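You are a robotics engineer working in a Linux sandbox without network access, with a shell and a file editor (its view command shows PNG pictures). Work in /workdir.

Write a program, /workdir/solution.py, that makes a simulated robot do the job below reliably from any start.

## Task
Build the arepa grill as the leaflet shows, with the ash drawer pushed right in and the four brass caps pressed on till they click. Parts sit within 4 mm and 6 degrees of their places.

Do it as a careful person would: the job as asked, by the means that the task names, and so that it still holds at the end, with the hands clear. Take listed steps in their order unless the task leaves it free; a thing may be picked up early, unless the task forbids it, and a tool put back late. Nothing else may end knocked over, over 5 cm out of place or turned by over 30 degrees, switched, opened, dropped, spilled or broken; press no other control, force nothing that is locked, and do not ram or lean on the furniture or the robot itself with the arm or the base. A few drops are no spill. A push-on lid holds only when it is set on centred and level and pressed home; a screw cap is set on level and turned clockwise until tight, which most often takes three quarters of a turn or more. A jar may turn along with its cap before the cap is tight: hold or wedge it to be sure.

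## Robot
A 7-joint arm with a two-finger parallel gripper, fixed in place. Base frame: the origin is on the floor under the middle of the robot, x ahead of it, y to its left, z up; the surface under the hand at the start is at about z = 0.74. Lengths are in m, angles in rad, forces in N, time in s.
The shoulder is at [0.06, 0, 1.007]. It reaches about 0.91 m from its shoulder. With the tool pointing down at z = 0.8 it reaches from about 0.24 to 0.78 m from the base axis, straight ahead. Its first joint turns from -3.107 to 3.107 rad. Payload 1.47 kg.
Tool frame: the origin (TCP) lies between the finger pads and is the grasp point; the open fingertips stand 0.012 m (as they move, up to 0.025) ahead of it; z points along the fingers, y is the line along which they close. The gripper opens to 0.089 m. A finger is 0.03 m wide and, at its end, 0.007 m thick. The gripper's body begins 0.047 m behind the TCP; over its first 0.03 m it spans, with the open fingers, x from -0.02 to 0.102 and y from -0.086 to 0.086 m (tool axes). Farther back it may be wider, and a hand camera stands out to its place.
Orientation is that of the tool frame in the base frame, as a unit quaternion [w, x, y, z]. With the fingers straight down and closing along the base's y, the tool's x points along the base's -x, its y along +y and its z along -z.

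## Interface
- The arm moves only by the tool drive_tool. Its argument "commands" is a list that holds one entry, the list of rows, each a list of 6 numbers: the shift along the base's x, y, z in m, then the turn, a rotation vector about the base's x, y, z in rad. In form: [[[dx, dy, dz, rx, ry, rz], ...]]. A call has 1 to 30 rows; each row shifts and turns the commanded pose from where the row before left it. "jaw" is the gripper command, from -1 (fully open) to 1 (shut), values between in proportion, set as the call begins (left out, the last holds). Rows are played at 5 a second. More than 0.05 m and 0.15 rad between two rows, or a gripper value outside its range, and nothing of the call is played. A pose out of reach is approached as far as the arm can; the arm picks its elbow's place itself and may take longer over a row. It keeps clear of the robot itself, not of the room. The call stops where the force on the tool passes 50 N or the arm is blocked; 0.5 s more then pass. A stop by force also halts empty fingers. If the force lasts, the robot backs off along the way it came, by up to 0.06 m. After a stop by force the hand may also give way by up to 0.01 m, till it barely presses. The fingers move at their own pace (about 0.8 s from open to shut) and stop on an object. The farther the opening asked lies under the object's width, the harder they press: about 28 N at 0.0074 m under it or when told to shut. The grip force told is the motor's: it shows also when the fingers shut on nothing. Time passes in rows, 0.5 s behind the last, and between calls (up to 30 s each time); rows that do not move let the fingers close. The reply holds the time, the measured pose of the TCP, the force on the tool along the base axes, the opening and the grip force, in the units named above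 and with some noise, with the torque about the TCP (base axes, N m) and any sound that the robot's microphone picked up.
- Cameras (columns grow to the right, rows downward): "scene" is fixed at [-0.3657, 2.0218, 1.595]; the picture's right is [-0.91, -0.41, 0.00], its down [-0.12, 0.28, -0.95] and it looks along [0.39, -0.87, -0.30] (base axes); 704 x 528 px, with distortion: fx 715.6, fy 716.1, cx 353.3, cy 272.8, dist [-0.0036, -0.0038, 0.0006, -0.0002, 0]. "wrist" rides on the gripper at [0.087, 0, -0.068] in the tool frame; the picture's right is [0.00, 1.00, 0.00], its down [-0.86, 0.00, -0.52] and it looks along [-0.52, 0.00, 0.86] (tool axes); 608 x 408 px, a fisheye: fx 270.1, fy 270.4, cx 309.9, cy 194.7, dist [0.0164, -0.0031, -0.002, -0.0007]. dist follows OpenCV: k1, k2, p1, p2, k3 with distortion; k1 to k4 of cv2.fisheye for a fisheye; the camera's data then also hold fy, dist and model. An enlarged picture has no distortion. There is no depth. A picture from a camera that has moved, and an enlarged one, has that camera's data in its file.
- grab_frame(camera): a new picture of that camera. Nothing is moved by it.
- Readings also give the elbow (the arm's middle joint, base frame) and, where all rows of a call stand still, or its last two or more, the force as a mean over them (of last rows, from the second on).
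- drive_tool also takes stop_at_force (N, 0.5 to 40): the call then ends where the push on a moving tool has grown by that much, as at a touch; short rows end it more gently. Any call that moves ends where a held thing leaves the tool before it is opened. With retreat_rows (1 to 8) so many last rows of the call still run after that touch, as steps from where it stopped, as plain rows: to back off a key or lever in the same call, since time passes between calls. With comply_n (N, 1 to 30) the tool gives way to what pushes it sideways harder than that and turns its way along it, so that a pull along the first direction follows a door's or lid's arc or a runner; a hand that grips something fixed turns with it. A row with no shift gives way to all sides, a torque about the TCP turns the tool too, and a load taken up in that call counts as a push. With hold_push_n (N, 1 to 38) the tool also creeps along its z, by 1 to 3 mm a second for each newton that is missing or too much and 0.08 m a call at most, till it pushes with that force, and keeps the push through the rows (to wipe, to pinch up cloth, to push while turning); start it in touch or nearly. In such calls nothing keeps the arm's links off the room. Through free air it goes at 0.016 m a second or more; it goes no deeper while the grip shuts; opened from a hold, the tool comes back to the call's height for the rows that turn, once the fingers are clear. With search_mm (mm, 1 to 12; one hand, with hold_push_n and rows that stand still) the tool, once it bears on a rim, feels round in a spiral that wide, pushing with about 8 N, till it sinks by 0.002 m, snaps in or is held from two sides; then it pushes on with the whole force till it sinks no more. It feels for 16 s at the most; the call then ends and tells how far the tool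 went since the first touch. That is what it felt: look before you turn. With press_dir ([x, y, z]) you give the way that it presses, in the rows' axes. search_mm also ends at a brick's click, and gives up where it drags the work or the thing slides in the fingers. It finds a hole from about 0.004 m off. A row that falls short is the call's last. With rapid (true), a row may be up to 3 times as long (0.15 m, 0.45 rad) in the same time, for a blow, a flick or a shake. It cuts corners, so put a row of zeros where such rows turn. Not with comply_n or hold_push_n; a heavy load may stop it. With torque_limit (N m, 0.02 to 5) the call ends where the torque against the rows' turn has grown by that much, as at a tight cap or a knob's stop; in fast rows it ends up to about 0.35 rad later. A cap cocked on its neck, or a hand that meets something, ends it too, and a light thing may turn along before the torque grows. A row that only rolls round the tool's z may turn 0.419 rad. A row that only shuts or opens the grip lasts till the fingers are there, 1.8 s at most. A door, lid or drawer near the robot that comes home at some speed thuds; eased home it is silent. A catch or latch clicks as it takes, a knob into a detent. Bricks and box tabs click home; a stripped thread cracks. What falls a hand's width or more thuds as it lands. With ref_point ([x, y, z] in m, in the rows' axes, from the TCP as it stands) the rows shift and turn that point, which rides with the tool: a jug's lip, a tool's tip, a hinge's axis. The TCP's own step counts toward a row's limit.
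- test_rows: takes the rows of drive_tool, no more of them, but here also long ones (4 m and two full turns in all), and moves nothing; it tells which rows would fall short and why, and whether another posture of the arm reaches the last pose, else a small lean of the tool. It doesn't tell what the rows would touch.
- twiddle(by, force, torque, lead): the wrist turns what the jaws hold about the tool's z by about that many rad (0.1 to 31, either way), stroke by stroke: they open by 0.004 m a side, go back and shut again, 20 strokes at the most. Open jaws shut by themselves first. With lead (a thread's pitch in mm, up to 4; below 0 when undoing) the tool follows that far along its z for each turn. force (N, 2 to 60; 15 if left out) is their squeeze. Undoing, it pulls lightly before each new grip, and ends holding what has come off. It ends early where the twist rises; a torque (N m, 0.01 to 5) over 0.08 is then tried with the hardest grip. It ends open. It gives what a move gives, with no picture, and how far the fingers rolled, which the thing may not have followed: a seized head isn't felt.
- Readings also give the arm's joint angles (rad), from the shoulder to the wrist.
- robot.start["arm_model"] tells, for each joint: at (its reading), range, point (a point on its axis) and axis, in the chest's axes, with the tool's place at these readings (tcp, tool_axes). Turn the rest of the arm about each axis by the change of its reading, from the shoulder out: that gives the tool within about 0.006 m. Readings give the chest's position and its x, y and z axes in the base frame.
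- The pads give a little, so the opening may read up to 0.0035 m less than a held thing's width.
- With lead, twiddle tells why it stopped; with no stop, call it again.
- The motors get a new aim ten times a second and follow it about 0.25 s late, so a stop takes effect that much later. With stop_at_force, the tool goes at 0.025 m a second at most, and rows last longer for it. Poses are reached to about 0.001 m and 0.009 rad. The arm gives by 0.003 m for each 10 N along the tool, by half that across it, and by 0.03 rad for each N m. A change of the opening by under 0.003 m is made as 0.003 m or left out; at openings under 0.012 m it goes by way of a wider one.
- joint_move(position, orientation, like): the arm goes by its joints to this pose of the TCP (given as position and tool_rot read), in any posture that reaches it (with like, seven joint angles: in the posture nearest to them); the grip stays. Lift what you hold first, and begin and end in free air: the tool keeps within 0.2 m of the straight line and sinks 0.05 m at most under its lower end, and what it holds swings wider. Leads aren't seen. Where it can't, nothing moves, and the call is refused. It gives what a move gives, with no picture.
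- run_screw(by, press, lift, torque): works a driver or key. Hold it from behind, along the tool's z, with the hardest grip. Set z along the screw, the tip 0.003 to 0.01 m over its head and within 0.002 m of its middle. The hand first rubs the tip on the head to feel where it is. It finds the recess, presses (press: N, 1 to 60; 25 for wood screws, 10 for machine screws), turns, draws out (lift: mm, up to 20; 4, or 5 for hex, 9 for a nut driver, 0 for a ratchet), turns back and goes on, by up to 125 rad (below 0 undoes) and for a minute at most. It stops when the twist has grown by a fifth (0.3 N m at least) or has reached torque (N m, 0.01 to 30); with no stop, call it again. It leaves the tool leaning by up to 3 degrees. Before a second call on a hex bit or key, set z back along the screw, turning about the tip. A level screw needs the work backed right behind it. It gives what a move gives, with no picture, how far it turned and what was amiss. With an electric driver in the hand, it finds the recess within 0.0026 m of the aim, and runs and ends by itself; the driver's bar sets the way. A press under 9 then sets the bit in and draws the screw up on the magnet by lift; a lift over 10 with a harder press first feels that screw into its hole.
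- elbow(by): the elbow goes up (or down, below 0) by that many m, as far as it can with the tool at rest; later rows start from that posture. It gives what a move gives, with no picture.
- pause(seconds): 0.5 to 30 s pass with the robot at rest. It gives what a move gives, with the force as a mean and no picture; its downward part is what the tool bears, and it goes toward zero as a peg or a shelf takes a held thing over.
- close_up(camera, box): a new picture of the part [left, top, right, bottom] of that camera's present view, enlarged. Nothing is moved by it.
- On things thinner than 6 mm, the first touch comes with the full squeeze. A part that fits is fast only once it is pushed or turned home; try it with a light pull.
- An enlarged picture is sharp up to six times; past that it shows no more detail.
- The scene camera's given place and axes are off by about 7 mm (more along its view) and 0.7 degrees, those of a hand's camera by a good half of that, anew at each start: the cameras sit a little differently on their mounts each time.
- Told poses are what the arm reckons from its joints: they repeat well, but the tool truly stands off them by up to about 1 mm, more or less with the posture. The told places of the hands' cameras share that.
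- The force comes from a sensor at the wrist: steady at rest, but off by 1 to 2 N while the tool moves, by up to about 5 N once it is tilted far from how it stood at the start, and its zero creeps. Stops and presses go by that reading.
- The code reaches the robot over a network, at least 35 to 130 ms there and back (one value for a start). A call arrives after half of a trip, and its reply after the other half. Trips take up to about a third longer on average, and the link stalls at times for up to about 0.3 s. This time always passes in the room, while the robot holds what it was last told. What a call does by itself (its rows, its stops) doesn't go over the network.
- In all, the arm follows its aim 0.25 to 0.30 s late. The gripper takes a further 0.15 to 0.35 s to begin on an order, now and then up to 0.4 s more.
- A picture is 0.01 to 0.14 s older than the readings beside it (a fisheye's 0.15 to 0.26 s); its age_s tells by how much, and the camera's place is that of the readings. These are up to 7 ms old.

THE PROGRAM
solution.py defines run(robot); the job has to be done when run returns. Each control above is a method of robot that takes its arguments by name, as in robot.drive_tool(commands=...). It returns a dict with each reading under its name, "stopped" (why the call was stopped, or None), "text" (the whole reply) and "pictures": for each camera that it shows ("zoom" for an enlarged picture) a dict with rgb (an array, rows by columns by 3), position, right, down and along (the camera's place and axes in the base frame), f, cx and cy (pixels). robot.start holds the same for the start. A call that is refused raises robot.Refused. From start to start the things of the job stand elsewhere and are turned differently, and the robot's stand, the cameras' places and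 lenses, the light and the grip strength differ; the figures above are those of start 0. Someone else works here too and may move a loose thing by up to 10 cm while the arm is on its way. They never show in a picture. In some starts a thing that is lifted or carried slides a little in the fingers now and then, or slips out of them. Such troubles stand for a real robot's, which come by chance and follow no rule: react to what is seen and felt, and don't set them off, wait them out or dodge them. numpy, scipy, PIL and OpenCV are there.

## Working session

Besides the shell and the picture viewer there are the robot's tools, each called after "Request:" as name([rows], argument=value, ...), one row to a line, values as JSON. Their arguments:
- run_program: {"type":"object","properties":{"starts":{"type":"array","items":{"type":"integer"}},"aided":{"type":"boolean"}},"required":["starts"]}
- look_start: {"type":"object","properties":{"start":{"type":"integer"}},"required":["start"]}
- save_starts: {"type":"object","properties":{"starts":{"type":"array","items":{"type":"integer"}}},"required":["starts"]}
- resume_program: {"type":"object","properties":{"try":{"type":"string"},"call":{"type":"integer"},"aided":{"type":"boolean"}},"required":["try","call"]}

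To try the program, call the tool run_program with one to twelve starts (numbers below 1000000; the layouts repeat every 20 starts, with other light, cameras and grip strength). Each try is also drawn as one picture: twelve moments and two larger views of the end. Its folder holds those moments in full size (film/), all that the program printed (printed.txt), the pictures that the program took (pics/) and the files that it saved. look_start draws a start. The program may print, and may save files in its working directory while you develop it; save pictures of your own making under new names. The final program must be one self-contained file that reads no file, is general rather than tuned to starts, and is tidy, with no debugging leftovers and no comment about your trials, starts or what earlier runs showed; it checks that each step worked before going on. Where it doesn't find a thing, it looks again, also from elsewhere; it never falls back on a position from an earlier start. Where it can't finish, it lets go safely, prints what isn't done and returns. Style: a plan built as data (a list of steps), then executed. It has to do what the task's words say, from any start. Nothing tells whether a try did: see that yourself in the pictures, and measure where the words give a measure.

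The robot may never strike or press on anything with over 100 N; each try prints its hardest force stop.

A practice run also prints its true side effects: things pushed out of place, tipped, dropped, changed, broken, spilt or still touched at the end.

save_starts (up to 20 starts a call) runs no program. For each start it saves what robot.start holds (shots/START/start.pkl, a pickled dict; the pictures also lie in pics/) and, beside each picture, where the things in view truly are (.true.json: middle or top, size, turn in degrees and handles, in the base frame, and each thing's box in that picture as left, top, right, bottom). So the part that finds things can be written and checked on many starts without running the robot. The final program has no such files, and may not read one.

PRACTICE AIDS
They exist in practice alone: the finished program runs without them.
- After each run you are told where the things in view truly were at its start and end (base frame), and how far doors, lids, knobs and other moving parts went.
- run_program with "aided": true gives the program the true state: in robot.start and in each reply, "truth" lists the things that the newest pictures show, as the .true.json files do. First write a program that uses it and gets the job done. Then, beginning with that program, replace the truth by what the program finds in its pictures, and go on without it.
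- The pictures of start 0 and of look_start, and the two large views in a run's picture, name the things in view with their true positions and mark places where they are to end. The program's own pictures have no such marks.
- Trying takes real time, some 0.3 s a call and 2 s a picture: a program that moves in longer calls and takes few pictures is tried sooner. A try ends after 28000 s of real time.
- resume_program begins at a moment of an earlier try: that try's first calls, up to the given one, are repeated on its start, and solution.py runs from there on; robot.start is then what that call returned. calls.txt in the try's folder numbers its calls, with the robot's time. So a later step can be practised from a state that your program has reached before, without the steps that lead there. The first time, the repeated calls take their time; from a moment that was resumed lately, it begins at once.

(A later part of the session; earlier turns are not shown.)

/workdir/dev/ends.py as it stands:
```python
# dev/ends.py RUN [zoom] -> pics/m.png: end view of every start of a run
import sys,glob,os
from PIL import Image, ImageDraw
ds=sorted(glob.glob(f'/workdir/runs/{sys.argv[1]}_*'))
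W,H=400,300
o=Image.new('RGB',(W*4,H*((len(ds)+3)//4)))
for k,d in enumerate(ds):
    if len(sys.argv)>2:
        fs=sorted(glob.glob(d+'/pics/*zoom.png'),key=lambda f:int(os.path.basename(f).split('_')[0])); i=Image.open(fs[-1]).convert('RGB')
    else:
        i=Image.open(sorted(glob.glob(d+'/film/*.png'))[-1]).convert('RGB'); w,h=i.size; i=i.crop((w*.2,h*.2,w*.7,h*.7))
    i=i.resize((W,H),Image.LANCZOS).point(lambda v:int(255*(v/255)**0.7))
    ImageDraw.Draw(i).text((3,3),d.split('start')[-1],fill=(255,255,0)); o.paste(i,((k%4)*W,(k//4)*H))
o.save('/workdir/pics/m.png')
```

```bash
cd /workdir && cat src/20_models.py src/30_vision.py
```

```text
# ------------------------------------------------------------------- the kit, in millimetres

SOCKET_X, SOCKET_Y, SOCKET_TOP, PLATE_TOP, STOP_Y, RAIL_X = 105, 70, 34, 12, 65.5, 79.4
TENON, POST_TOP, PEG_TOP = 20, 115, 123
PANEL_TOP, NOTCH_FLOOR, LEDGE_TOP = 94, 84, 32
NOTCHES, CRADLES = [30 * k - 75 for k in range(6)], [28 * k - 70 for k in range(6)]
KNOB_Y, DRAWER_FRONT, DRAWER_BACK, DRAWER_RIM = -68, -45, 79, 16.9
CAP_TOP = 18
RACK_SOCKETS, POST_ROW, RACK_SLOTS = -124, (-81, -27, 27, 81), (-27.5, 26, 79.5, 129.5)


def base_solids():
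    wall = np.vstack([box(11, (7, 11), (PLATE_TOP, 32.5)), box(11, (8.4, 11), (32.5, SOCKET_TOP))])
    socket = [apply(flat(SOCKET_X, SOCKET_Y, 0, k * 90 * DEG), wall) for k in range(4)]
    rail = np.vstack([box((RAIL_X - 3.6, RAIL_X + 3.6), (-70, 62), (PLATE_TOP, 20)),
                      box((82, 83), (-87, -70), (PLATE_TOP, 20))])
    stop = box(60, (STOP_Y - 2.5, STOP_Y + 2.5), (PLATE_TOP, 22))
    return [box(124.8, 89.7, (8, PLATE_TOP)), stop, *mirrored([rail], "x"), *mirrored(socket, "xy")]


def post_solids():
    rib = np.vstack([box((2, 11), (2, 11), (TENON, 110)), box((4.2, 11), (4.2, 11), (110, POST_TOP))])
    peg = lathe((4, POST_TOP), (4, PEG_TOP - 1), (3, PEG_TOP), sides=16)
    return [*mirrored([rib], "xy"), box(4, 4, (TENON, POST_TOP)), box(6.7, 6.7, (0, TENON)), peg]


def sheet_solid(half_length, top):
    return np.vstack([box(half_length - 3, 1.5, (0, 3)), box(half_length, 1.5, (3, top))])


def side_solids():
    feet = np.r_[-99.5, np.add.outer(NOTCHES, [-5.5, 5.5]).ravel(), 99.5].reshape(-1, 2)
    tops = np.r_[-99.5, np.add.outer(NOTCHES, [-7.2, 7.2]).ravel(), 99.5].reshape(-1, 2)
    teeth = [np.vstack([box(tuple(foot), 1.5, (NOTCH_FLOOR, 91.5)), box(tuple(top), 1.5, (91.5, PANEL_TOP))])
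             for foot, top in zip(feet, tops)]
    return [sheet_solid(99.5, NOTCH_FLOOR), *teeth]


def drawer_solids():
    length, wall = (DRAWER_FRONT, DRAWER_BACK), (3, DRAWER_RIM)
    walls = [box(74.8, (DRAWER_FRONT + 0.2, DRAWER_FRONT + 2.8), wall),
             box(74.8, (DRAWER_BACK - 2.8, DRAWER_BACK - 0.2), wall),
             *mirrored([box((72.2, 74.8), (DRAWER_FRONT + 0.2, DRAWER_BACK - 0.2), wall)], "x")]
    knob = np.vstack([box(15 - x, 11 - y, 8.7 - z) for x, y, z in ((0, 3, 3), (3, 0, 3), (3, 3, 0), (1.2, 1.2, 1.2))])
    return [*walls, box(75, length, (0, 3)), knob + (0, KNOB_Y, 10.3), box(4, (-58, DRAWER_FRONT), (7, 13))]


def grate_solids():
    frame = [*mirrored([box((99, 101.8), 56, (0, 20.5))], "x"), *mirrored([box(101.8, (53, 56), (0, 20.5))], "y")]
    return [*frame, box(5.8, 53, (37.5, 43)), *mirrored([box(5.8, (50, 53), (0, 40))], "y")]


def bar_solids():
    rod = lathe((4.2, -79.9), (5.03, -79.1), (5.03, 79.1), (4.2, 79.9))
    collar = lathe((5, 73.3), (7.5, 75.4), (7.5, 77.2), sides=16)
    return [solid[:, [0, 2, 1]] for solid in (rod, *mirrored([collar], "z"))]


def holder_solids():
    spans = np.r_[-84, np.add.outer(CRADLES, [-5.8, 5.8]).ravel(), 84].reshape(-1, 2)
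    return [box(87.5, 67.5, (0, 10)), *mirrored([box(tuple(span), (39.8, 49.6), (10, 26)) for span in spans], "y")]


def rack_fittings():
    sockets = [apply(flat(RACK_SOCKETS, y, 0, k * 90 * DEG), box(14, (8.3, 14), (10, 32.5)))
               for y in POST_ROW for k in range(4)]
    slots = [block + (x, 5.5, 0) for x, middle in zip(RACK_SLOTS, (45.5, 45.5, 70.5, 70.5))
             for block in mirrored([box((2, 8.5), (middle - 11, middle + 11), (10, 27))], "xy")]
    return sockets + slots


def cap_solids():
    dome = [(19.33 * np.sin(a), 19.33 * np.cos(a) - 1.33) for a in np.linspace(46.4, 6, 4) * DEG]
    return [lathe((14, 0), *dome, sides=20), lathe((4.2, -0.1), (4.2, 1), sides=8)]


SHAPES = {
    "base": Shape(base_solids()),
    "post": Shape(post_solids()),
    "side panel": Shape(side_solids()),
    "end panel": Shape([sheet_solid(64.5, PANEL_TOP), box(40, 9.3, (LEDGE_TOP - 3, LEDGE_TOP))]),
    "drawer": Shape(drawer_solids()),
    "grate": Shape(grate_solids(), [box((14 * k - 3.1, 14 * k + 3.1), 56, (0, 2.5)) for k in range(-6, 7)]),
    "bar": Shape(bar_solids()),
    "cap": Shape(cap_solids()),
    "rack": Shape([box(154, 115, (0, 10))], rack_fittings()),
    "holder": Shape(holder_solids()),
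}


PANELS = ("side panel", "end panel")
TALL_PARTS = ("post", *PANELS)


def part_pose(x, y, z, yaw=0):
    return flat(x * MM, y * MM, z * MM, yaw * DEG)


# Where the parts stand in the rack and lie in the bar holder when the kit is unpacked.
PACKED = {
    "rack": [*(("post", part_pose(RACK_SOCKETS, y, 12)) for y in POST_ROW),
             *((name, part_pose(x, 6, 10, 90)) for name, x in zip(["end panel"] * 2 + ["side panel"] * 2, RACK_SLOTS))],
    "holder": [("bar", part_pose(x, 0, 25)) for x in CRADLES],
}

# The turns, in degrees, after which a thing has about the same outline.
LOOKALIKES = {"base": [0, 180], "rack": [0, 180], "holder": [0, 90]}

FINGER_REACH = ([0, 8, 31, 45, 67, 89], [24.5, 25, 25, 23.5, 19.5, 12])


def fingertip(opening):
    """How far the fingertips stand ahead of the TCP."""
    return np.interp(opening / MM, *FINGER_REACH) * MM


@lru_cache(maxsize=None)
def finger_shape(opening):
    """The fingers and the front of the gripper's body, in the tool's axes."""
    inner, tip = opening / MM / 2 - 0.3, fingertip(opening) / MM + 0.5
    pad = box(15.5, (inner, inner + 7.6), (tip - 42, tip))
    back = box(9.5, (inner + 6, inner + 14), (tip - 50, tip - 13))
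    links = np.vstack([box(16, (inner + 4, inner + 19), (tip - 54, tip - 42)),
                       box(17, (10, 54 + 0.7 * inner), (-55, -44))])
    return Shape(mirrored([pad, back, links], "y") + [box(21, 55, (-77, -47))])


@lru_cache(maxsize=None)
def hand_points(opening):
    """Points on the surface of the hand, and how much room each one needs, in the tool's axes."""
    rear = Shape([np.vstack([box(21, 55, (-77, -47)), lathe((40, -135))]), lathe((46, -230), (40, -135)),
                  box((-58, -36), 17, (-122, -80)), box((72, 106), 15, (-94, -56))])
    points = np.vstack([finger_shape(opening).skin(4 * MM), rear.skin(8 * MM)])
    return points, np.interp(points[:, 2], [-45 * MM, -15 * MM], [5 * MM, 0])


def loaded_shape(name, load):
    """A thing's shape, with the (name, pose) parts that it carries."""
    solids, fillers = [], []
    for part, pose in [(name, np.eye(4)), *load]:
        traced = 0 if part == "bar" != name else SHAPES[part].traced
        placed = [apply(pose, solid) / MM for solid in SHAPES[part].solids]
        solids, fillers = solids + placed[:traced], fillers + placed[traced:]
    return Shape(solids, fillers)

# ------------------------------------------------------------------------------------- pictures

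class View:
    """One picture, with its lens, its told place, and the (shape, pose) pairs of the hand in it."""

    def __init__(self, picture, hand_shapes, mount_error):
        self.rgb = np.asarray(picture["rgb"])
        self.focal = np.array([picture["f"], picture.get("fy", picture["f"])])
        self.centre = np.array([picture["cx"], picture["cy"]])
        self.fisheye = np.array(picture["dist"]) if picture.get("model") == "fisheye" else None
        self.told = shift(*picture["position"])
        axes = np.column_stack([picture["right"], picture["down"], picture["along"]])
        self.told[:3, :3] = Rotation.from_matrix(axes).as_matrix()
        self.pose = self.told @ mount_error
        self.hand = hand_shapes
        smooth = cv2.GaussianBlur(self.rgb.astype(np.float32), (0, 0), 0.7)
        self.slopes = [cv2.Sobel(smooth, -1, *order, scale=1 / 8) for order in ((1, 0), (0, 1))]

    def lens(self, points):
        """The pixels of points that are given in the camera's axes."""
        if self.fisheye is None:
            return points[..., :2] / np.maximum(points[..., 2:], 1e-4) * self.focal + self.centre
        across = np.maximum(np.hypot(points[..., 0], points[..., 1]), 1e-12)
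        angle = np.arctan2(across, points[..., 2])
        bent = angle * np.polyval(np.r_[self.fisheye[::-1], 1], np.minimum(angle, 1.4) ** 2)
        return points[..., :2] * (bent / across)[..., None] * self.focal + self.centre

    def project(self, points):
        return self.lens(apply(inv(self.pose), points))

    def shows(self, pixels, margin=4):
        size = np.array(self.rgb.shape[1::-1])
        inside = ((pixels > margin) & (pixels < size - 1 - margin)).all(axis=-1)
        if self.fisheye is not None:
            inside &= np.linalg.norm(pixels - self.centre, axis=-1) < 0.47 * size[0]
        return inside

    def first_hits(self, rays, things):
        """Depth and normal where rays from the camera meet the hand or the (shape, pose) things."""
        depth, normal = np.full(len(rays), np.inf), np.zeros((len(rays), 3))
        for shape, pose in [*things, *self.hand]:
            far, facing = shape.cast(apply(inv(pose), self.pose[:3, 3]), rays @ pose[:3, :3])
            nearer = far < depth
            depth[nearer], normal[nearer] = far[nearer], facing[nearer] @ pose[:3, :3].T
        return depth, normal


def sample(image, pixels):
    """The image's values at an array of pixel places."""
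    grid = pixels.reshape(len(pixels), -1, 2).astype(np.float32)
    values = cv2.remap(image, grid, None, cv2.INTER_LINEAR, borderMode=cv2.BORDER_REPLICATE)
    return values.reshape(pixels.shape[:-1] + image.shape[2:])


class Trace:
    """The edges of a posed shape that a view should show, and the picture's edges beside them."""

    PITCH = 9

    def __init__(self, view, shape, pose, others, fillers=False):
        self.view = view
        eye = view.pose[:3, 3]
        pixel = np.linalg.norm(apply(pose, shape.middle) - eye) / view.focal[0]
        edge, fraction = shape.edge_samples(apply(inv(pose), eye), self.PITCH * pixel, fillers)
        ends = shape.corners[shape.edges[edge]]
        along = unit(ends[:, 1] - ends[:, 0]) @ pose[:3, :3].T
        local = ends[:, 0] + (ends[:, 1] - ends[:, 0]) * fraction[:, None]
        points = apply(pose, local)
        pixels = view.project(points)
        aside = np.cross(along, unit(points - eye))
        kept = np.flatnonzero(view.shows(pixels) & (np.linalg.norm(aside, axis=1) > 0.25))
        sight = points[kept] - eye
        distance = np.linalg.norm(sight, axis=1)
        (left, left_face), (right, right_face) = (
            view.first_hits(unit(sight + side * unit(aside[kept])), [(shape, pose), *others])
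            for side in (-0.02 * MM, 0.02 * MM))
        unhidden = np.minimum(left, right) > distance - 0.5 * MM
        stands_out = np.maximum(left, right) > distance + 0.7 * MM
        kept = kept[unhidden & (stands_out | ((left_face * right_face).sum(axis=1) < 0.9))]
        self.local, self.along, self.pixels = local[kept], along[kept], pixels[kept]
        self.tangent = unit(view.project(points[kept] + 0.1 * MM * along[kept]) - self.pixels)
        self.normal = self.tangent[:, ::-1] * [1, -1]

    def offsets(self, camera_from_shape):
        """How far each sample moves across its edge, in pixels, with the shape posed otherwise."""
        return ((self.view.lens(apply(camera_from_shape, self.local)) - self.pixels) * self.normal).sum(axis=1)

    def scan(self, reach):
        """For each sample and each offset up to reach: how surely, and just where, an edge runs."""
        across = np.arange(-reach, reach + 1)
        grid = (self.pixels[:, None, None] + across[:, None, None] * self.normal[:, None, None]
                + np.linspace(-4.5, 4.5, 7)[:, None] * self.tangent[:, None, None])
        slope_x, slope_y = (sample(slope, grid) for slope in self.view.slopes)
        cos, sin = self.normal.T.astype(np.float32)[:, :, None, None, None]
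        power = ((cos * slope_x + sin * slope_y).mean(axis=2) ** 2).sum(axis=2)
        clutter = ((cos * slope_y - sin * slope_x) ** 2).mean(axis=2).sum(axis=2)
        clutter = ndimage.uniform_filter1d(clutter, 3, axis=1)
        size = np.sqrt(power)
        before, after = np.roll(size, 1, axis=1), np.roll(size, -1, axis=1)
        peak = (size > before) & (size >= after)
        peak[:, [0, -1]] = False
        sure = peak * power / (power + 2 * clutter + 0.3)
        sure *= size / (ndimage.maximum_filter1d(size, 7, axis=1) + 1e-6)
        place = across + peak * 0.5 * (after - before) / np.maximum(2 * size - before - after, 1e-6)
        return sure ** 2, place


# support: the share of a shape's edges that the pictures bear out.
Fit = namedtuple("Fit", "pose support samples")
SEEN, PLAINLY_SEEN = 0.45, 0.72


def best_apart(places, merit, gap, count, pool):
    """The numbers of the best tries, without those whose place is within a gap of a better one's."""
    order = np.argsort(-merit)[:pool]
    places, left, chosen = places[order], np.ones(len(order), bool), []
    while left.any() and len(chosen) < count:
        chosen.append(left.argmax())
        left &= np.linalg.norm(places - places[chosen[-1]], axis=1) > gap
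    return order[chosen]


def align(traces, placings, spread, search=True):
    """Finds the numbers that lay the traces on the pictures' edges.

    placings(numbers) gives each trace's shape in its camera's axes, and spread tells how far each
    number is expected to be off zero. Returns the numbers and, for each sample, how well an edge
    bears it out.
    """
    free = np.flatnonzero(spread)
    basis = np.diag(spread)[free]

    def offsets(scaled):
        return np.concatenate([t.offsets(p) for t, p in zip(traces, placings(scaled @ basis))])

    rates = np.column_stack([offsets(0.01 * row) / 0.01 for row in np.eye(len(free))])
    swing = np.percentile(np.linalg.norm(rates, axis=1), 90)
    reach = int(np.clip(2.2 * swing + 4, 6, 70)) if search else 5
    sure, place = (np.vstack(part) for part in zip(*(t.scan(reach) for t in traces)))
    rows = np.arange(len(sure))
    best = np.zeros(len(free))
    if search:
        rng = np.random.default_rng(0)
        few = rows[::len(rows) // 500 + 1]
        seeds, width, in_pixels = best[None], 1.0, np.linalg.qr(rates, mode="r").T / np.sqrt(len(rates))
        while True:
            blur = max(1.0, width * swing / (9 if len(free) <= 3 else 5))
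            bell = -np.arange(-3 * int(blur), 3 * int(blur) + 1) ** 2 / (2 * blur ** 2)
            field = np.exp(ndimage.grey_dilation(np.log(sure[few] + 1e-6), structure=bell[None]))
            field[:, [0, -1]] = 0
            tries = np.vstack([seeds, rng.choice(seeds, 2000) + width * rng.standard_normal((2000, len(free)))])
            columns = np.clip(np.rint(tries @ rates[few].T).astype(int) + reach, 0, 2 * reach)
            merit = field[np.arange(len(few)), columns].mean(axis=1) * np.exp(-0.01 * (tries ** 2).sum(axis=1))
            seeds = tries[best_apart(tries @ in_pixels, merit, blur, 20, 600)]
            if width * swing < 1.5:
                break
            width *= 0.45
        best = seeds[0]
    for blur in (1.5, 1.2, 1.0, 0.8, 0.7, 0.7):
        miss = place - offsets(best)[:, None]
        pull = sure * np.exp(-miss ** 2 / (2 * blur ** 2))
        nearest = pull.argmax(axis=1)
        weight = pull[rows, nearest]
        stiffness = (rates.T * weight) @ rates + np.eye(len(free))
        best = best + np.linalg.solve(stiffness, rates.T @ (weight * miss[rows, nearest]) - best)
    borne = (sure * (np.abs(place - offsets(best)[:, None]) < 1.5)).max(axis=1)
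    return best @ basis, np.minimum(borne / 0.4, 1)


def fit(shape, pose, views, spread, others=(), pivot=None, search=True):
    """Moves a shape, from the given pose, onto its edges in the views.

    spread gives the expected shifts and turns along the axes of pivot, a frame within the shape.
    """
    pivot = np.eye(4) if pivot is None else pivot
    borne = np.zeros(0)
    for scale in (1.0, 0.25, 0.0) if search else (0.0,):
        traces = [t for t in (Trace(view, shape, pose, others) for view in views) if len(t.local)]
        if sum(len(t.local) for t in traces) < 8:
            return Fit(pose, 0.0, 0)

        def moved(numbers):
            return pose @ pivot @ twist(numbers) @ inv(pivot)

        numbers, borne = align(traces, lambda n: [inv(t.view.pose) @ moved(n) for t in traces],
                               np.asarray(spread) * (scale or 0.25), search=scale > 0)
        pose = moved(numbers)
    return Fit(pose, borne.mean(), len(borne))


def fit_mount(views, shape, pose):
    """How the camera truly sits on the hand, from views of one flat-lying thing from several sides.

    Returns the mount's error, the thing's pose, and how well the poorest view bears them out.
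    """
    spread = np.r_[4 * MM, 4 * MM, 5 * MM, np.full(3, 0.4 * DEG), 8 * MM, 8 * MM, 1.5 * DEG]
    loose = np.r_[12 * MM, 12 * MM, 5 * MM, 0.4 * DEG, 0.4 * DEG, 2 * DEG]
    marks = [view.project(apply(fit(shape, pose, [view], loose).pose, shape.corners)) for view in views]
    error = np.eye(4)

    def corrected(numbers):
        return error @ twist(numbers), pose @ flat(*numbers[6:8], 0, numbers[8])

    def placings(numbers):
        mount, place = corrected(numbers)
        return [inv(view.told @ mount) @ place for view in views]

    def misses(scaled):
        pixels = [view.lens(apply(placing, shape.corners)) for view, placing in zip(views, placings(scaled * spread))]
        return np.r_[0.3 * scaled, np.ravel(pixels) - np.ravel(marks)]

    error, pose = corrected(optimize.least_squares(misses, np.zeros(9), loss="soft_l1").x * spread)
    for _ in range(2):
        for view in views:
            view.pose = view.told @ error
        traces = [Trace(view, shape, pose, ()) for view in views]
        numbers, borne = align(traces, placings, 0.2 * spread)
        error, pose = corrected(numbers)
    shares = np.split(borne, np.cumsum([len(trace.local) for trace in traces])[:-1])
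    return error, pose, min(share.mean() for share in shares)
```

```bash
cd /workdir && cat src/37_search.py; cat dev/o.sh dev/p.sh dev/q.sh dev/resume.py
```

```text
# ----------------------------------------------------------------------- parts that have fallen

def resting(name, x=0, y=0):
    """A part's pose, turned by so many degrees, with its middle over the origin and its lowest point on it."""
    shape, pose = SHAPES[name], turn(x * DEG, y * DEG)
    return shift(*-apply(pose, shape.middle)[:2], -apply(pose, shape.corners)[:, 2].min()) @ pose


# The ways in which each part comes to lie on level ground, the handiest first.
RESTS = {name: [resting(name, *angles) for angles in turns] for name, turns in {
    "post": [(0, 90), (0, 0)], "side panel": [(90, 0)], "end panel": [(97.2, 0)], "drawer": [(0, 0)], "grate": [(0, 0)],
    "bar": [(0, 0)], "cap": [(0, 0), (0, 90), (0, 180)]}.items()}


def level_axes(shape, pose):
    """A frame within a posed shape: at its middle, with the base frame's axes."""
    return inv(pose) @ shift(*apply(pose, shape.middle))


class Overhead(View):
    """A view of the bench, redrawn as if the camera had looked straight down, with the edges, the brass
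    and the orange in it that belong neither to the bench's paint nor to a known thing."""

    SIZE, SLANTS = 600, 12

    def __init__(self, view, scene, part):
        def masks(*names):
            return grown(hidden_by(self, [(t.shape, t.pose) for t in scene.named(*names) if t is not part]), 2 * CELL)

        half, focal, eye = self.SIZE / 2, view.focal[0], view.pose[:3, 3]
        places = np.dstack([*(np.mgrid[:self.SIZE, :self.SIZE][::-1] - half) / focal, np.ones((self.SIZE, self.SIZE))])
        places = eye + places * [1, -1, -1] * (eye[2] - scene.height)
        pixels = view.project(places)
        super().__init__(dict(rgb=sample(view.rgb, pixels), f=focal, cx=half, cy=half, position=eye,
                              right=[1, 0, 0], down=[0, -1, 0], along=[0, 0, -1]), [], np.eye(4))
        self.seen = (view.shows(pixels) & ~grown(hidden_by(self, view.hand), 2 * CELL)
                     & (values_at(scene.to_clutter, places) > 0))
        colours = cv2.GaussianBlur(self.rgb.astype(np.float32), (0, 0), 1)
        redness, known = tint(colours, 0, 1), scene.solids(without=[part])
        brass = (tint(colours, 1, 2) - 0.8 * redness > 0.55) & (np.abs(redness - 0.25) < 0.35)
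        self.brass = cv2.GaussianBlur((brass & self.seen & ~masks("cap")).astype(np.float32), (0, 0), 5)
        orange = np.where(masks("rack", "holder"), np.interp(redness, [0.4, 0.7], [-1, 0.5]),
                          np.interp(redness, [0.2, 0.5], [-1, 1]))
        self.orange = cv2.GaussianBlur(orange * (self.seen & ~masks("post", *PANELS)), (0, 0), 2)
        painted = shrunk(grown(redness < 0.42 * np.percentile(redness[self.seen], 10), CELL), 5 * CELL)
        slope = (self.slopes[0] + 1j * self.slopes[1]) / (colours.mean(axis=2, keepdims=True) + 25)
        slope = np.sqrt(ndimage.gaussian_filter((slope ** 2).mean(axis=2), 0.8))
        slope_x, slope_y = np.rint(1000 * np.array([slope.real, slope.imag])).astype(np.int16)
        lines = cv2.Canny(slope_x, slope_y, 20, 35, L2gradient=True)
        rows, columns = np.nonzero(self.seen & ~painted & (lines > 0))
        slant = np.angle(slope[rows, columns]) + np.pi / 2
        marks = [np.zeros((1, 4))]
        for thing in known:
            trace = Trace(self, *thing, [other for other in known if other is not thing], fillers=True)
            marks += [self.marks(trace.pixels + run * trace.tangent, np.angle(trace.tangent @ [1, 1j]))
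                      for run in range(-4, 5, 2)]
        new = cKDTree(np.vstack(marks)).query(self.marks(np.column_stack([columns, rows]), slant))[0] > 2.5
        self.gaps = []
        for number in range(self.SLANTS):
            alike = new & (np.abs(wrap(slant - number * np.pi / self.SLANTS, np.pi)) < 14 * DEG)
            empty = np.ones((self.SIZE, self.SIZE), np.uint8)
            empty[rows[alike], columns[alike]] = 0
            self.gaps.append(np.minimum(cv2.distanceTransform(empty, cv2.DIST_L2, 5), 99))
        self.blur = self.field = None

    @staticmethod
    def marks(pixels, slants):
        return np.column_stack([pixels, 2.5 * np.cos(2 * slants), 2.5 * np.sin(2 * slants)])

    def cells(self, x, y, z):
        scale = self.focal[0] / np.minimum(z, -0.01)
        return tuple(np.clip(scale * part + self.SIZE / 2 + 0.5, 0, self.SIZE - 1).astype(int) for part in (y, -x))

    def brass_at(self, points):
        return self.brass[self.cells(*(points - self.pose[:3, 3]).T)]

    def orange_at(self, points, normals):
        """How much orange the flat faces cover, each given by some points on it and by its normal."""
        sight = points - self.pose[:3, 3, None, None]
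        facing = np.abs((unit(sight.mean(axis=2).T) * normals).sum(axis=1))
        return self.orange[self.cells(*sight)].mean(axis=1) * facing

    def edges_at(self, points, along, blur):
        """How much nearer than is usual thereabouts an edge runs to each point, in that point's direction."""
        if blur != self.blur:
            near = [np.exp(-gap ** 2 / (2 * blur ** 2)) for gap in self.gaps]
            self.blur, self.field = blur, np.array([(some - cv2.blur(some, (31, 31))) * self.seen for some in near])
        x, y, z = points - self.pose[:3, 3, None, None].astype(np.float32)
        slant = np.arctan2(along[1] * z - along[2] * y, along[2] * x - along[0] * z)
        return self.field[(np.rint(slant * self.SLANTS / np.pi).astype(int) % self.SLANTS, *self.cells(x, y, z))]


class Hunt:
    """A search for a part that lies more or less in one of its RESTS. A try is the place of the part's
    middle, two tilts and a yaw."""

    def __init__(self, name, rest, overheads, scene):
        shape, view = SHAPES[name], overheads[0]
        self.name, self.overheads, self.scene, self.rng = name, overheads, scene, np.random.default_rng(0)
        self.blurs = (4, 3, 2.5) if name == "bar" else (4, 2.5, 1.5, 1.2)
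        self.middle = apply(rest, shape.middle)
        self.centred = shift(*-self.middle) @ rest
        skin = apply(self.centred, shape.skin(shape.radius / 5))
        self.underside = skin[np.argsort(skin[:, 2] + 3 * MM * self.rng.random(len(skin)))[:40]]
        self.face = self.rng.permutation(skin)[:50]
        size = np.ptp(skin, axis=0) / 2
        tall = size[2] > 2 * size[:2].max()
        traces = [Trace(view, shape, shift(*view.pose[:3, 3] - shape.radius * place) @ self.centred, [])
                  for place in (box(2, 2, (6, 6))[::2] if tall else np.array([[0, 0, 6]]))]
        local, along = (np.vstack(parts) for parts in zip(*((trace.local, trace.along) for trace in traces)))
        few = self.rng.permutation(len(local))[:60]
        self.outline, self.along = apply(self.centred, local[few]), along[few]
        across = self.outline[:, size[:2].argmin()]
        self.one_side = across > (across.min() + across.max()) / 2
        levers = np.maximum(size[1::-1], size[2])
        self.free = np.r_[1, 1, 1, levers > 20 * MM, name != "cap" or abs(rest[2, 2]) < 0.5]
        self.scale = np.r_[1, 1, 1.5, 1.5 / np.maximum(levers, 20 * MM), 1 / np.hypot(*size[:2])] * MM

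    @staticmethod
    def placed(tries, points, shifted=True):
        turned = Rotation.from_euler("xyz", tries[:, 3:]).as_matrix() @ points.T + shifted * tries[:, :3, None]
        return np.moveaxis(turned.astype(np.float32), 1, 0)

    def strewn(self, around, radius, ground, count=5000):
        """Tries round a place, most of them resting on the ground, which is a grid of heights."""
        rng, tries = self.rng, np.zeros((count, 6))
        tries[:, :2] = around + radius * rng.uniform(-1, 1, (count, 2)) * rng.random((count, 1)) ** 0.3
        tries[:, 3:5] = rng.laplace(0, 9 * DEG, (count, 2)) * (rng.random((count, 1)) < 0.7) * self.free[3:5]
        if self.name in PANELS:
            tries[:, 3:5] += rng.uniform(-90 * DEG, 90 * DEG, (count, 2)) * (rng.random((count, 2)) < [0.7, 0.25])
        tries[:, 5] = rng.uniform(-np.pi, np.pi, count) * self.free[5]
        points = np.moveaxis(self.placed(tries, self.underside), 0, -1)
        low, high = ((under - points[..., 2]).max(axis=1) for under in (self.scene.height, values_at(ground, points)))
        tries[:, 2] = low + (high - low) * np.minimum((1.5 if self.name in PANELS else 5) * rng.random(count), 1)
        return tries

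    def merits(self, tries, blur):
        points, along = self.placed(tries, self.outline), self.placed(tries, self.along, shifted=False)
        values = np.mean([view.edges_at(points, along, blur) for view in self.overheads], axis=0)
        one, other = values[:, self.one_side].mean(axis=1), values[:, ~self.one_side].mean(axis=1)
        merits = (one + other) / 2 - np.abs(one - other) / 4
        if self.name == "cap":
            merits = (merits + np.mean([view.brass_at(tries[:, :3]) for view in self.overheads], axis=0)) / 2
        if self.name in PANELS:
            face, normals = self.placed(tries, self.face), Rotation.from_euler("xyz", tries[:, 3:]).apply([0, 0, 1])
            merits = (merits + np.mean([view.orange_at(face, normals) for view in self.overheads], axis=0)) / 2
        sunk = self.scene.height - self.placed(tries, self.underside)[2].min(axis=1)
        return merits * (values_at(self.scene.to_edge, tries) > -10 * MM) * (sunk < 4 * MM)

    def own_merit(self):
        """The merit of the very pose that was given as the rest."""
        return self.merits(np.r_[self.middle, 0, 0, 0][None], self.blurs[-1])[0]

    def best(self, around, radius, ground):
        """The likeliest poses, as (merit, pose) pairs."""
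        batches = [self.strewn(around, radius, ground) for _ in range(30)]
        for blur in np.repeat(self.blurs, 3):
            merits = np.concatenate([self.merits(batch, blur) for batch in batches])
            tries = np.vstack(batches)
            chosen = best_apart(tries / self.scale, merits, 14, int(15 * blur + 10), 4000)
            seeds, size = tries[chosen], (50, len(chosen), 6)
            steps = [self.rng.standard_normal(size) * self.rng.choice([0, 0.6, 1.5], size) for _ in range(4)]
            reversed_seeds = seeds * [1, 1, 1, -1, -1, 1] + [0, 0, 0, 0, 0, np.pi * self.free[5]]
            batches = [seeds, reversed_seeds]
            batches += [np.vstack(seeds + blur * self.free * self.scale * step) for step in steps]
        seeds = np.vstack([seeds[:8], reversed_seeds[:2]])
        return [(merit, flat(*seed[:3], seed[5]) @ turn(y=seed[4]) @ turn(x=seed[3]) @ self.centred)
                for merit, seed in zip(self.merits(seeds, blur), seeds)]


# merit: how much of what is new in the views it accounts for. hint: the pose from which it was fitted.
Find = namedtuple("Find", "merit support pose hint fitter")


class Finder:
    """Looks for a part that has gone astray, among the known things of a scene."""

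    def __init__(self, scene, part):
        self.scene, self.part, self.name, self.shape = scene, part, part.name, part.shape
        self.known, self.ground = scene.solids(without=[part]), scene.relief([part]) + scene.height
        self.twins = [other.pose for other in scene.named(part.name) if other is not part]

    def judged(self, pose, views, spread, pivot, doubt=0.0):
        """A fit's support and pose. One in which the part would float, sink into something, or be mostly
        hidden, counts for less."""
        pose, support, samples = fit(self.shape, pose, views, spread, self.known, pivot)
        support *= min(samples / (1 + 0.4 * sum(len(Trace(view, self.shape, pose, []).local) for view in views)), 1)
        for middle in (apply(inv(twin) @ pose, [self.shape.middle]) for twin in self.twins):
            if np.linalg.norm(middle - self.shape.middle) < 9 * MM or self.shape.distance(middle)[0] < 1 * MM:
                return 0.0, pose
        gap = abs(self.scene.gaps(apply(pose, self.shape.skin(3 * MM)), self.known).min())
        return support - doubt - np.interp(gap, [2 * MM, 6 * MM], [0, 0.15]), pose

    def fit_in_place(self, pose, views):
        return self.judged(pose, views, np.repeat([0.8 * MM, 0.4 * DEG], 3), shift(*self.shape.middle))

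    def fit_fallen(self, pose, views):
        """The part lying level on the ground, unless it plainly fits better otherwise."""
        shape, spans = self.shape, np.var(self.shape.corners, axis=0)
        telling = [1, self.name != "bar", self.name != "cap"]
        turns = np.minimum(2.5 * MM / np.sqrt(spans.sum() - spans), 16 * DEG) * telling
        _, pose = free = self.judged(pose, views, np.r_[np.full(3, 3.5 * MM), turns], shift(*shape.middle), doubt=0.08)
        askew = min((pose @ inv(rest) for rest in RESTS[self.name]), key=tilt_of)
        height = np.percentile(values_at(self.ground, apply(pose, shape.skin(shape.radius / 5))), 70)
        if tilt_of(askew) > 20 * DEG or abs(height - askew[2, 3]) > 25 * MM:
            return free
        level = flat(*apply(pose, shape.middle)[:2], height, yaw_of(askew)) @ inv(askew) @ pose
        level = self.judged(level, views, [3 * MM, 3 * MM, 0.5 * MM, 0, 0, 2 * DEG], level_axes(shape, level))
        return max(level, free, key=lambda pair: pair[0])

    def likeliest(self, views, around, guesses):
        """The likely finds in views from three sides, be they round a place or at guessed poses: a list
        of them for each of the likeliest places."""
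        overheads, finds, places = [Overhead(view, self.scene, self.part) for view in views], [], []
        for rest in RESTS[self.name]:
            for merit, hint in Hunt(self.name, rest, overheads, self.scene).best(around, 0.17, self.ground):
                finds.append(Find(merit, *self.fit_fallen(hint, views), hint, self.fit_fallen))
        for hint, fitter in itertools.product(guesses, (self.fit_in_place, self.fit_fallen)):
            support, pose = fitter(hint, views)
            finds.append(Find(Hunt(self.name, pose, overheads, self.scene).own_merit(), support, pose, hint, fitter))
        for find in sorted(finds, key=lambda find: -find.merit - find.support):
            near = [place for place in places
                    if np.linalg.norm(apply(find.pose - place[0].pose, self.shape.middle)) < 30 * MM]
            if near:
                near[0].append(find)
            elif find.merit + find.support > 0.5:
                places.append([find])
        return places[:3]

    def surest(self, finds, views):
        """The find, among those at one place, that close views bear out best, taken together and one by one."""
        def mended(support, pose):
            alone = [fit(self.shape, pose, [view], np.repeat([1 * MM, 0], 3), self.known).support for view in views]
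            return finds[0]._replace(support=(support + np.mean(alone)) / 2 * (support > 0.2), pose=pose)

        fits = [find.fitter(find.pose, views) for find in finds] + [find.fitter(find.hint, views) for find in finds[:3]]
        fits = sorted(fits, key=lambda pair: -pair[0])[:12]
        return max(itertools.starmap(mended, fits), key=lambda find: find.support)
#!/bin/sh
# dev/o.sh RUN -> troubles per start
for d in /workdir/runs/$1_*; do echo "${d##*start}: $(grep -h "^[a-zA-Z]\|HARNESS" $d/printed.txt | sed 's/^Not done: \([^,]*\).*/NOT DONE \1/; s/ of [0-9]//; s/  HARNESS drop \([a-z]*\).*/H-\1/' | grep -v "harness drop" | uniq -c | sed 's/^ *1 //; s/^ *\([0-9]*\) /\1x /' | tr '\n' ';' | cut -c1-420) unfolds $(grep -c '^  unfold' $d/printed.txt)"; done
#!/bin/sh
# dev/p.sh RUN_START 'from pattern' nlines
f=/workdir/runs/$1*/printed.txt; n=$(grep -n -m1 "$2" $f | cut -d: -f1); tail -n +$n $f | grep -v SOUND | head -${3:-30} | sed 's/  */ /g; s/ cpu[0-9]* real.*//' | cut -c1-${4:-170}
#!/bin/sh
# dev/q.sh RUN_START [from line pattern] [n] -> condensed recovery story
f=/workdir/runs/$1*/printed.txt; n=$(grep -n -m1 "${2:-HARNESS}" $f | cut -d: -f1)
tail -n +$n $f | grep -v "SOUND\|^  s[0-9]\|views 3\|^  elbow\|unfold\|harness drop\|vs truth\|^ *END\|^    c[0-9]* t.*touch" | sed 's/  */ /g; s/ cpu[0-9]* real.*//; s/ |.*//; s/HUNT.*\(c[0-9]*\) t.*/H\1/; s/views [0-9]*://; s/\(side\|end\) panel/P/g; s/ stretch.*//; s/ caution.*//; s/\.[0-9]\([] ]\)/\1/g' | head -${3:-40} | tr '\n' ';' | cut -c1-${4:-2600}; echo
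# python dev/resume.py RUN CALL -> solution.py that carries on from that state
import sys,base64,zlib,os,pickle
raw=open(f'/workdir/runs/{sys.argv[1]}/state_{int(sys.argv[2]):04d}.pkl','rb').read()
open('/tmp/res.py','w').write(f'''
import base64 as _b64,zlib as _zl
_D=_pk.loads(_zl.decompress(_b64.b64decode({base64.b64encode(zlib.compress(raw))!r})))
_init0=Builder.__init__
def _init(self,robot):
    if 'wrist' not in robot.start.get('pictures',{{}}): robot.start=dict(robot.start,pictures=robot.grab_frame(camera='wrist')['pictures'])
    _init0(self,robot); sc=self.scene; sc.height=_D['height']; self.arm.mount_error=_D['err']
    sc.to_edge=_D['edge'].astype(float); sc.to_clutter=_D['clutter'].astype(float)
    sc.things=[Thing(n,P) for n,P,c in _D['things']]
    for t,(n,P,c) in zip(sc.things,_D['things']):
        if isinstance(c,int): t.hand_over(sc.things[c])
    self.base=sc.named('base')[0]; self.fitted=[sc.things[i] for i in _D['fitted']]; _S['calls']+={int(sys.argv[2])}
    self.arm.look()
    if _D.get('part') and sc.things[_D['part']] not in self.fitted:
        self.part=sc.things[_D['part']]; self.astray=True; self.taken_from=self.part.pose; self.held_by=KINDS[self.part.name].grips[0]
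Builder.__init__=_init
PLAN=PLAN[_D['step']:{sys.argv[3] if len(sys.argv)>3 else ''}]
''')
os.system('/workdir/mk.sh /tmp/res.py')
```

```bash
cd /workdir && dev/o.sh 029; dev/p.sh 029_start188 '== drawer' 40; python dev/ends.py 029 zoom
```

```text
184: base: the fingers did not close on the part; unfolds 4
185: post 2: the arm was stopped on its way;post 3: the arm was stopped on its way;drawer 1: a pose is out of reach; unfolds 6
186: base: the fingers did not close on the part; unfolds 4
187:  unfolds 4
188: base: the fingers did not close on the part;drawer 1: the drawer did not go right in;5x drawer 1: there is no grip for the drawer;NOT DONE drawer 1; unfolds 4
189: bar 6: the base is not where it was; unfolds 5
190:  unfolds 5
191: 3x side panel 2: the side panel did not go down;side panel 2: the side panel slipped out of the fingers; unfolds 5
192: side panel 2: the arm was stopped on its way; unfolds 5
193: 2x drawer 1: a pose is out of reach;cap 3: the arm was stopped on its way; unfolds 10
194:  unfolds 4
195: finding the parts: the base was not felt where it was seen;cap 3: the arm was stopped on its way; unfolds 5
== drawer 1 of 1 c320 t649
 shift drawer tilt 0 to [630 -530 740] tilt 0 drop 0 lean 35>35 cpu73
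 take drawer [693.5 -513.8 739.7] cost 1.7 lean 35 w 3 stretch 0.638 roll -78
 s78 c323 drawer sup 0.96/430 d[0.3 -0.4 0.7][0.0 0.0 0.1]
 c331 t676 at [638.7 -455.6 773.2] F[-0.1 0.2 -1.8] w3.2 touch 
 let go at [405.2 27.1 0.7] F[-0.1 0.2 -1.8] w3.2
 s79 c336 drawer sup 0.84/508 d[0.9 1.6 0.0][0.0 0.0 -0.2]
 take drawer [630.9 -528.4 739.7] cost 0.6 lean 18 w 30 stretch 0.602 roll 126
 unfold c336
 s80 c341 drawer sup 0.74/522 d[0.7 -0.6 0.7][0.0 0.0 -0.0]
 s81 c349 drawer (held) sup 0.67>0.66>0.67>0.67/210 d[0.8 -0.4 0.2][0.2 -0.5 -0.3]
 s82 c349 base sup 0.74/188 d[0.6 3.8 0.0][0.0 0.0 -0.2]
 c350 t716 at [289.6 -173.2 882.7] F[0.0 0.2 -2.5] w30.0 None OUT OF REACH
 new keys {'out of reach, approached as far as the arm can': 'row 1'}
 elbow c349 2.0s [-76 -45 32 166 48 55 91] > [-73 -44 29 167 46 53 93]
 let go at [0.5 -22.6 13.0] F[-0.1 0.2 -3.0] w30.0
 c359 t738 at [423.1 -153.9 779.4] F[-1.0 0.5 -0.3] w0.0 touch 
 push short 4.4 F[-1.0 0.5 -0.3] 
 c360 t740 at [423.2 -153.9 779.5] F[-0.8 0.6 -0.1] w0.0 touch 
 push short 4.3 F[-0.8 0.6 -0.1] 
 c361 t741 at [423.0 -154.1 779.6] F[-1.1 0.7 0.2] w0.0 touch 
 push short 4.5 F[-1.1 0.7 0.2] 
 unfold c362
 s83 c367 base sup 0.62>0.62/1294 d[-4.0 0.2 0.0][0.0 0.0 0.1]
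drawer 1 of 1: the drawer did not go right in
 HUNT drawer c367 t755 from [517 -138 762]
 views 3: 0.65 [524 -137 21] t0 | 0.63 [557 -131 22] t0 | 0.52* [515 -138 22] t0
 views 6: 0.73 [556 -131 22] t0 | 0.39 [549 -133 22] t0
== drawer 1 of 1 c379 t779
 shove drawer c379 caution 1.00
drawer 1 of 1: there is no grip for the drawer
== drawer 1 of 1 c379 t779
 shove drawer c379 caution 0.67
drawer 1 of 1: there is no grip for the drawer
== drawer 1 of 1 c379 t779
 shove drawer c379 caution 0.33
drawer 1 of 1: there is no grip for the drawer
== drawer 1 of 1 c379 t779
 shove drawer c379 caution 0.00
drawer 1 of 1: there is no grip for the drawer
```

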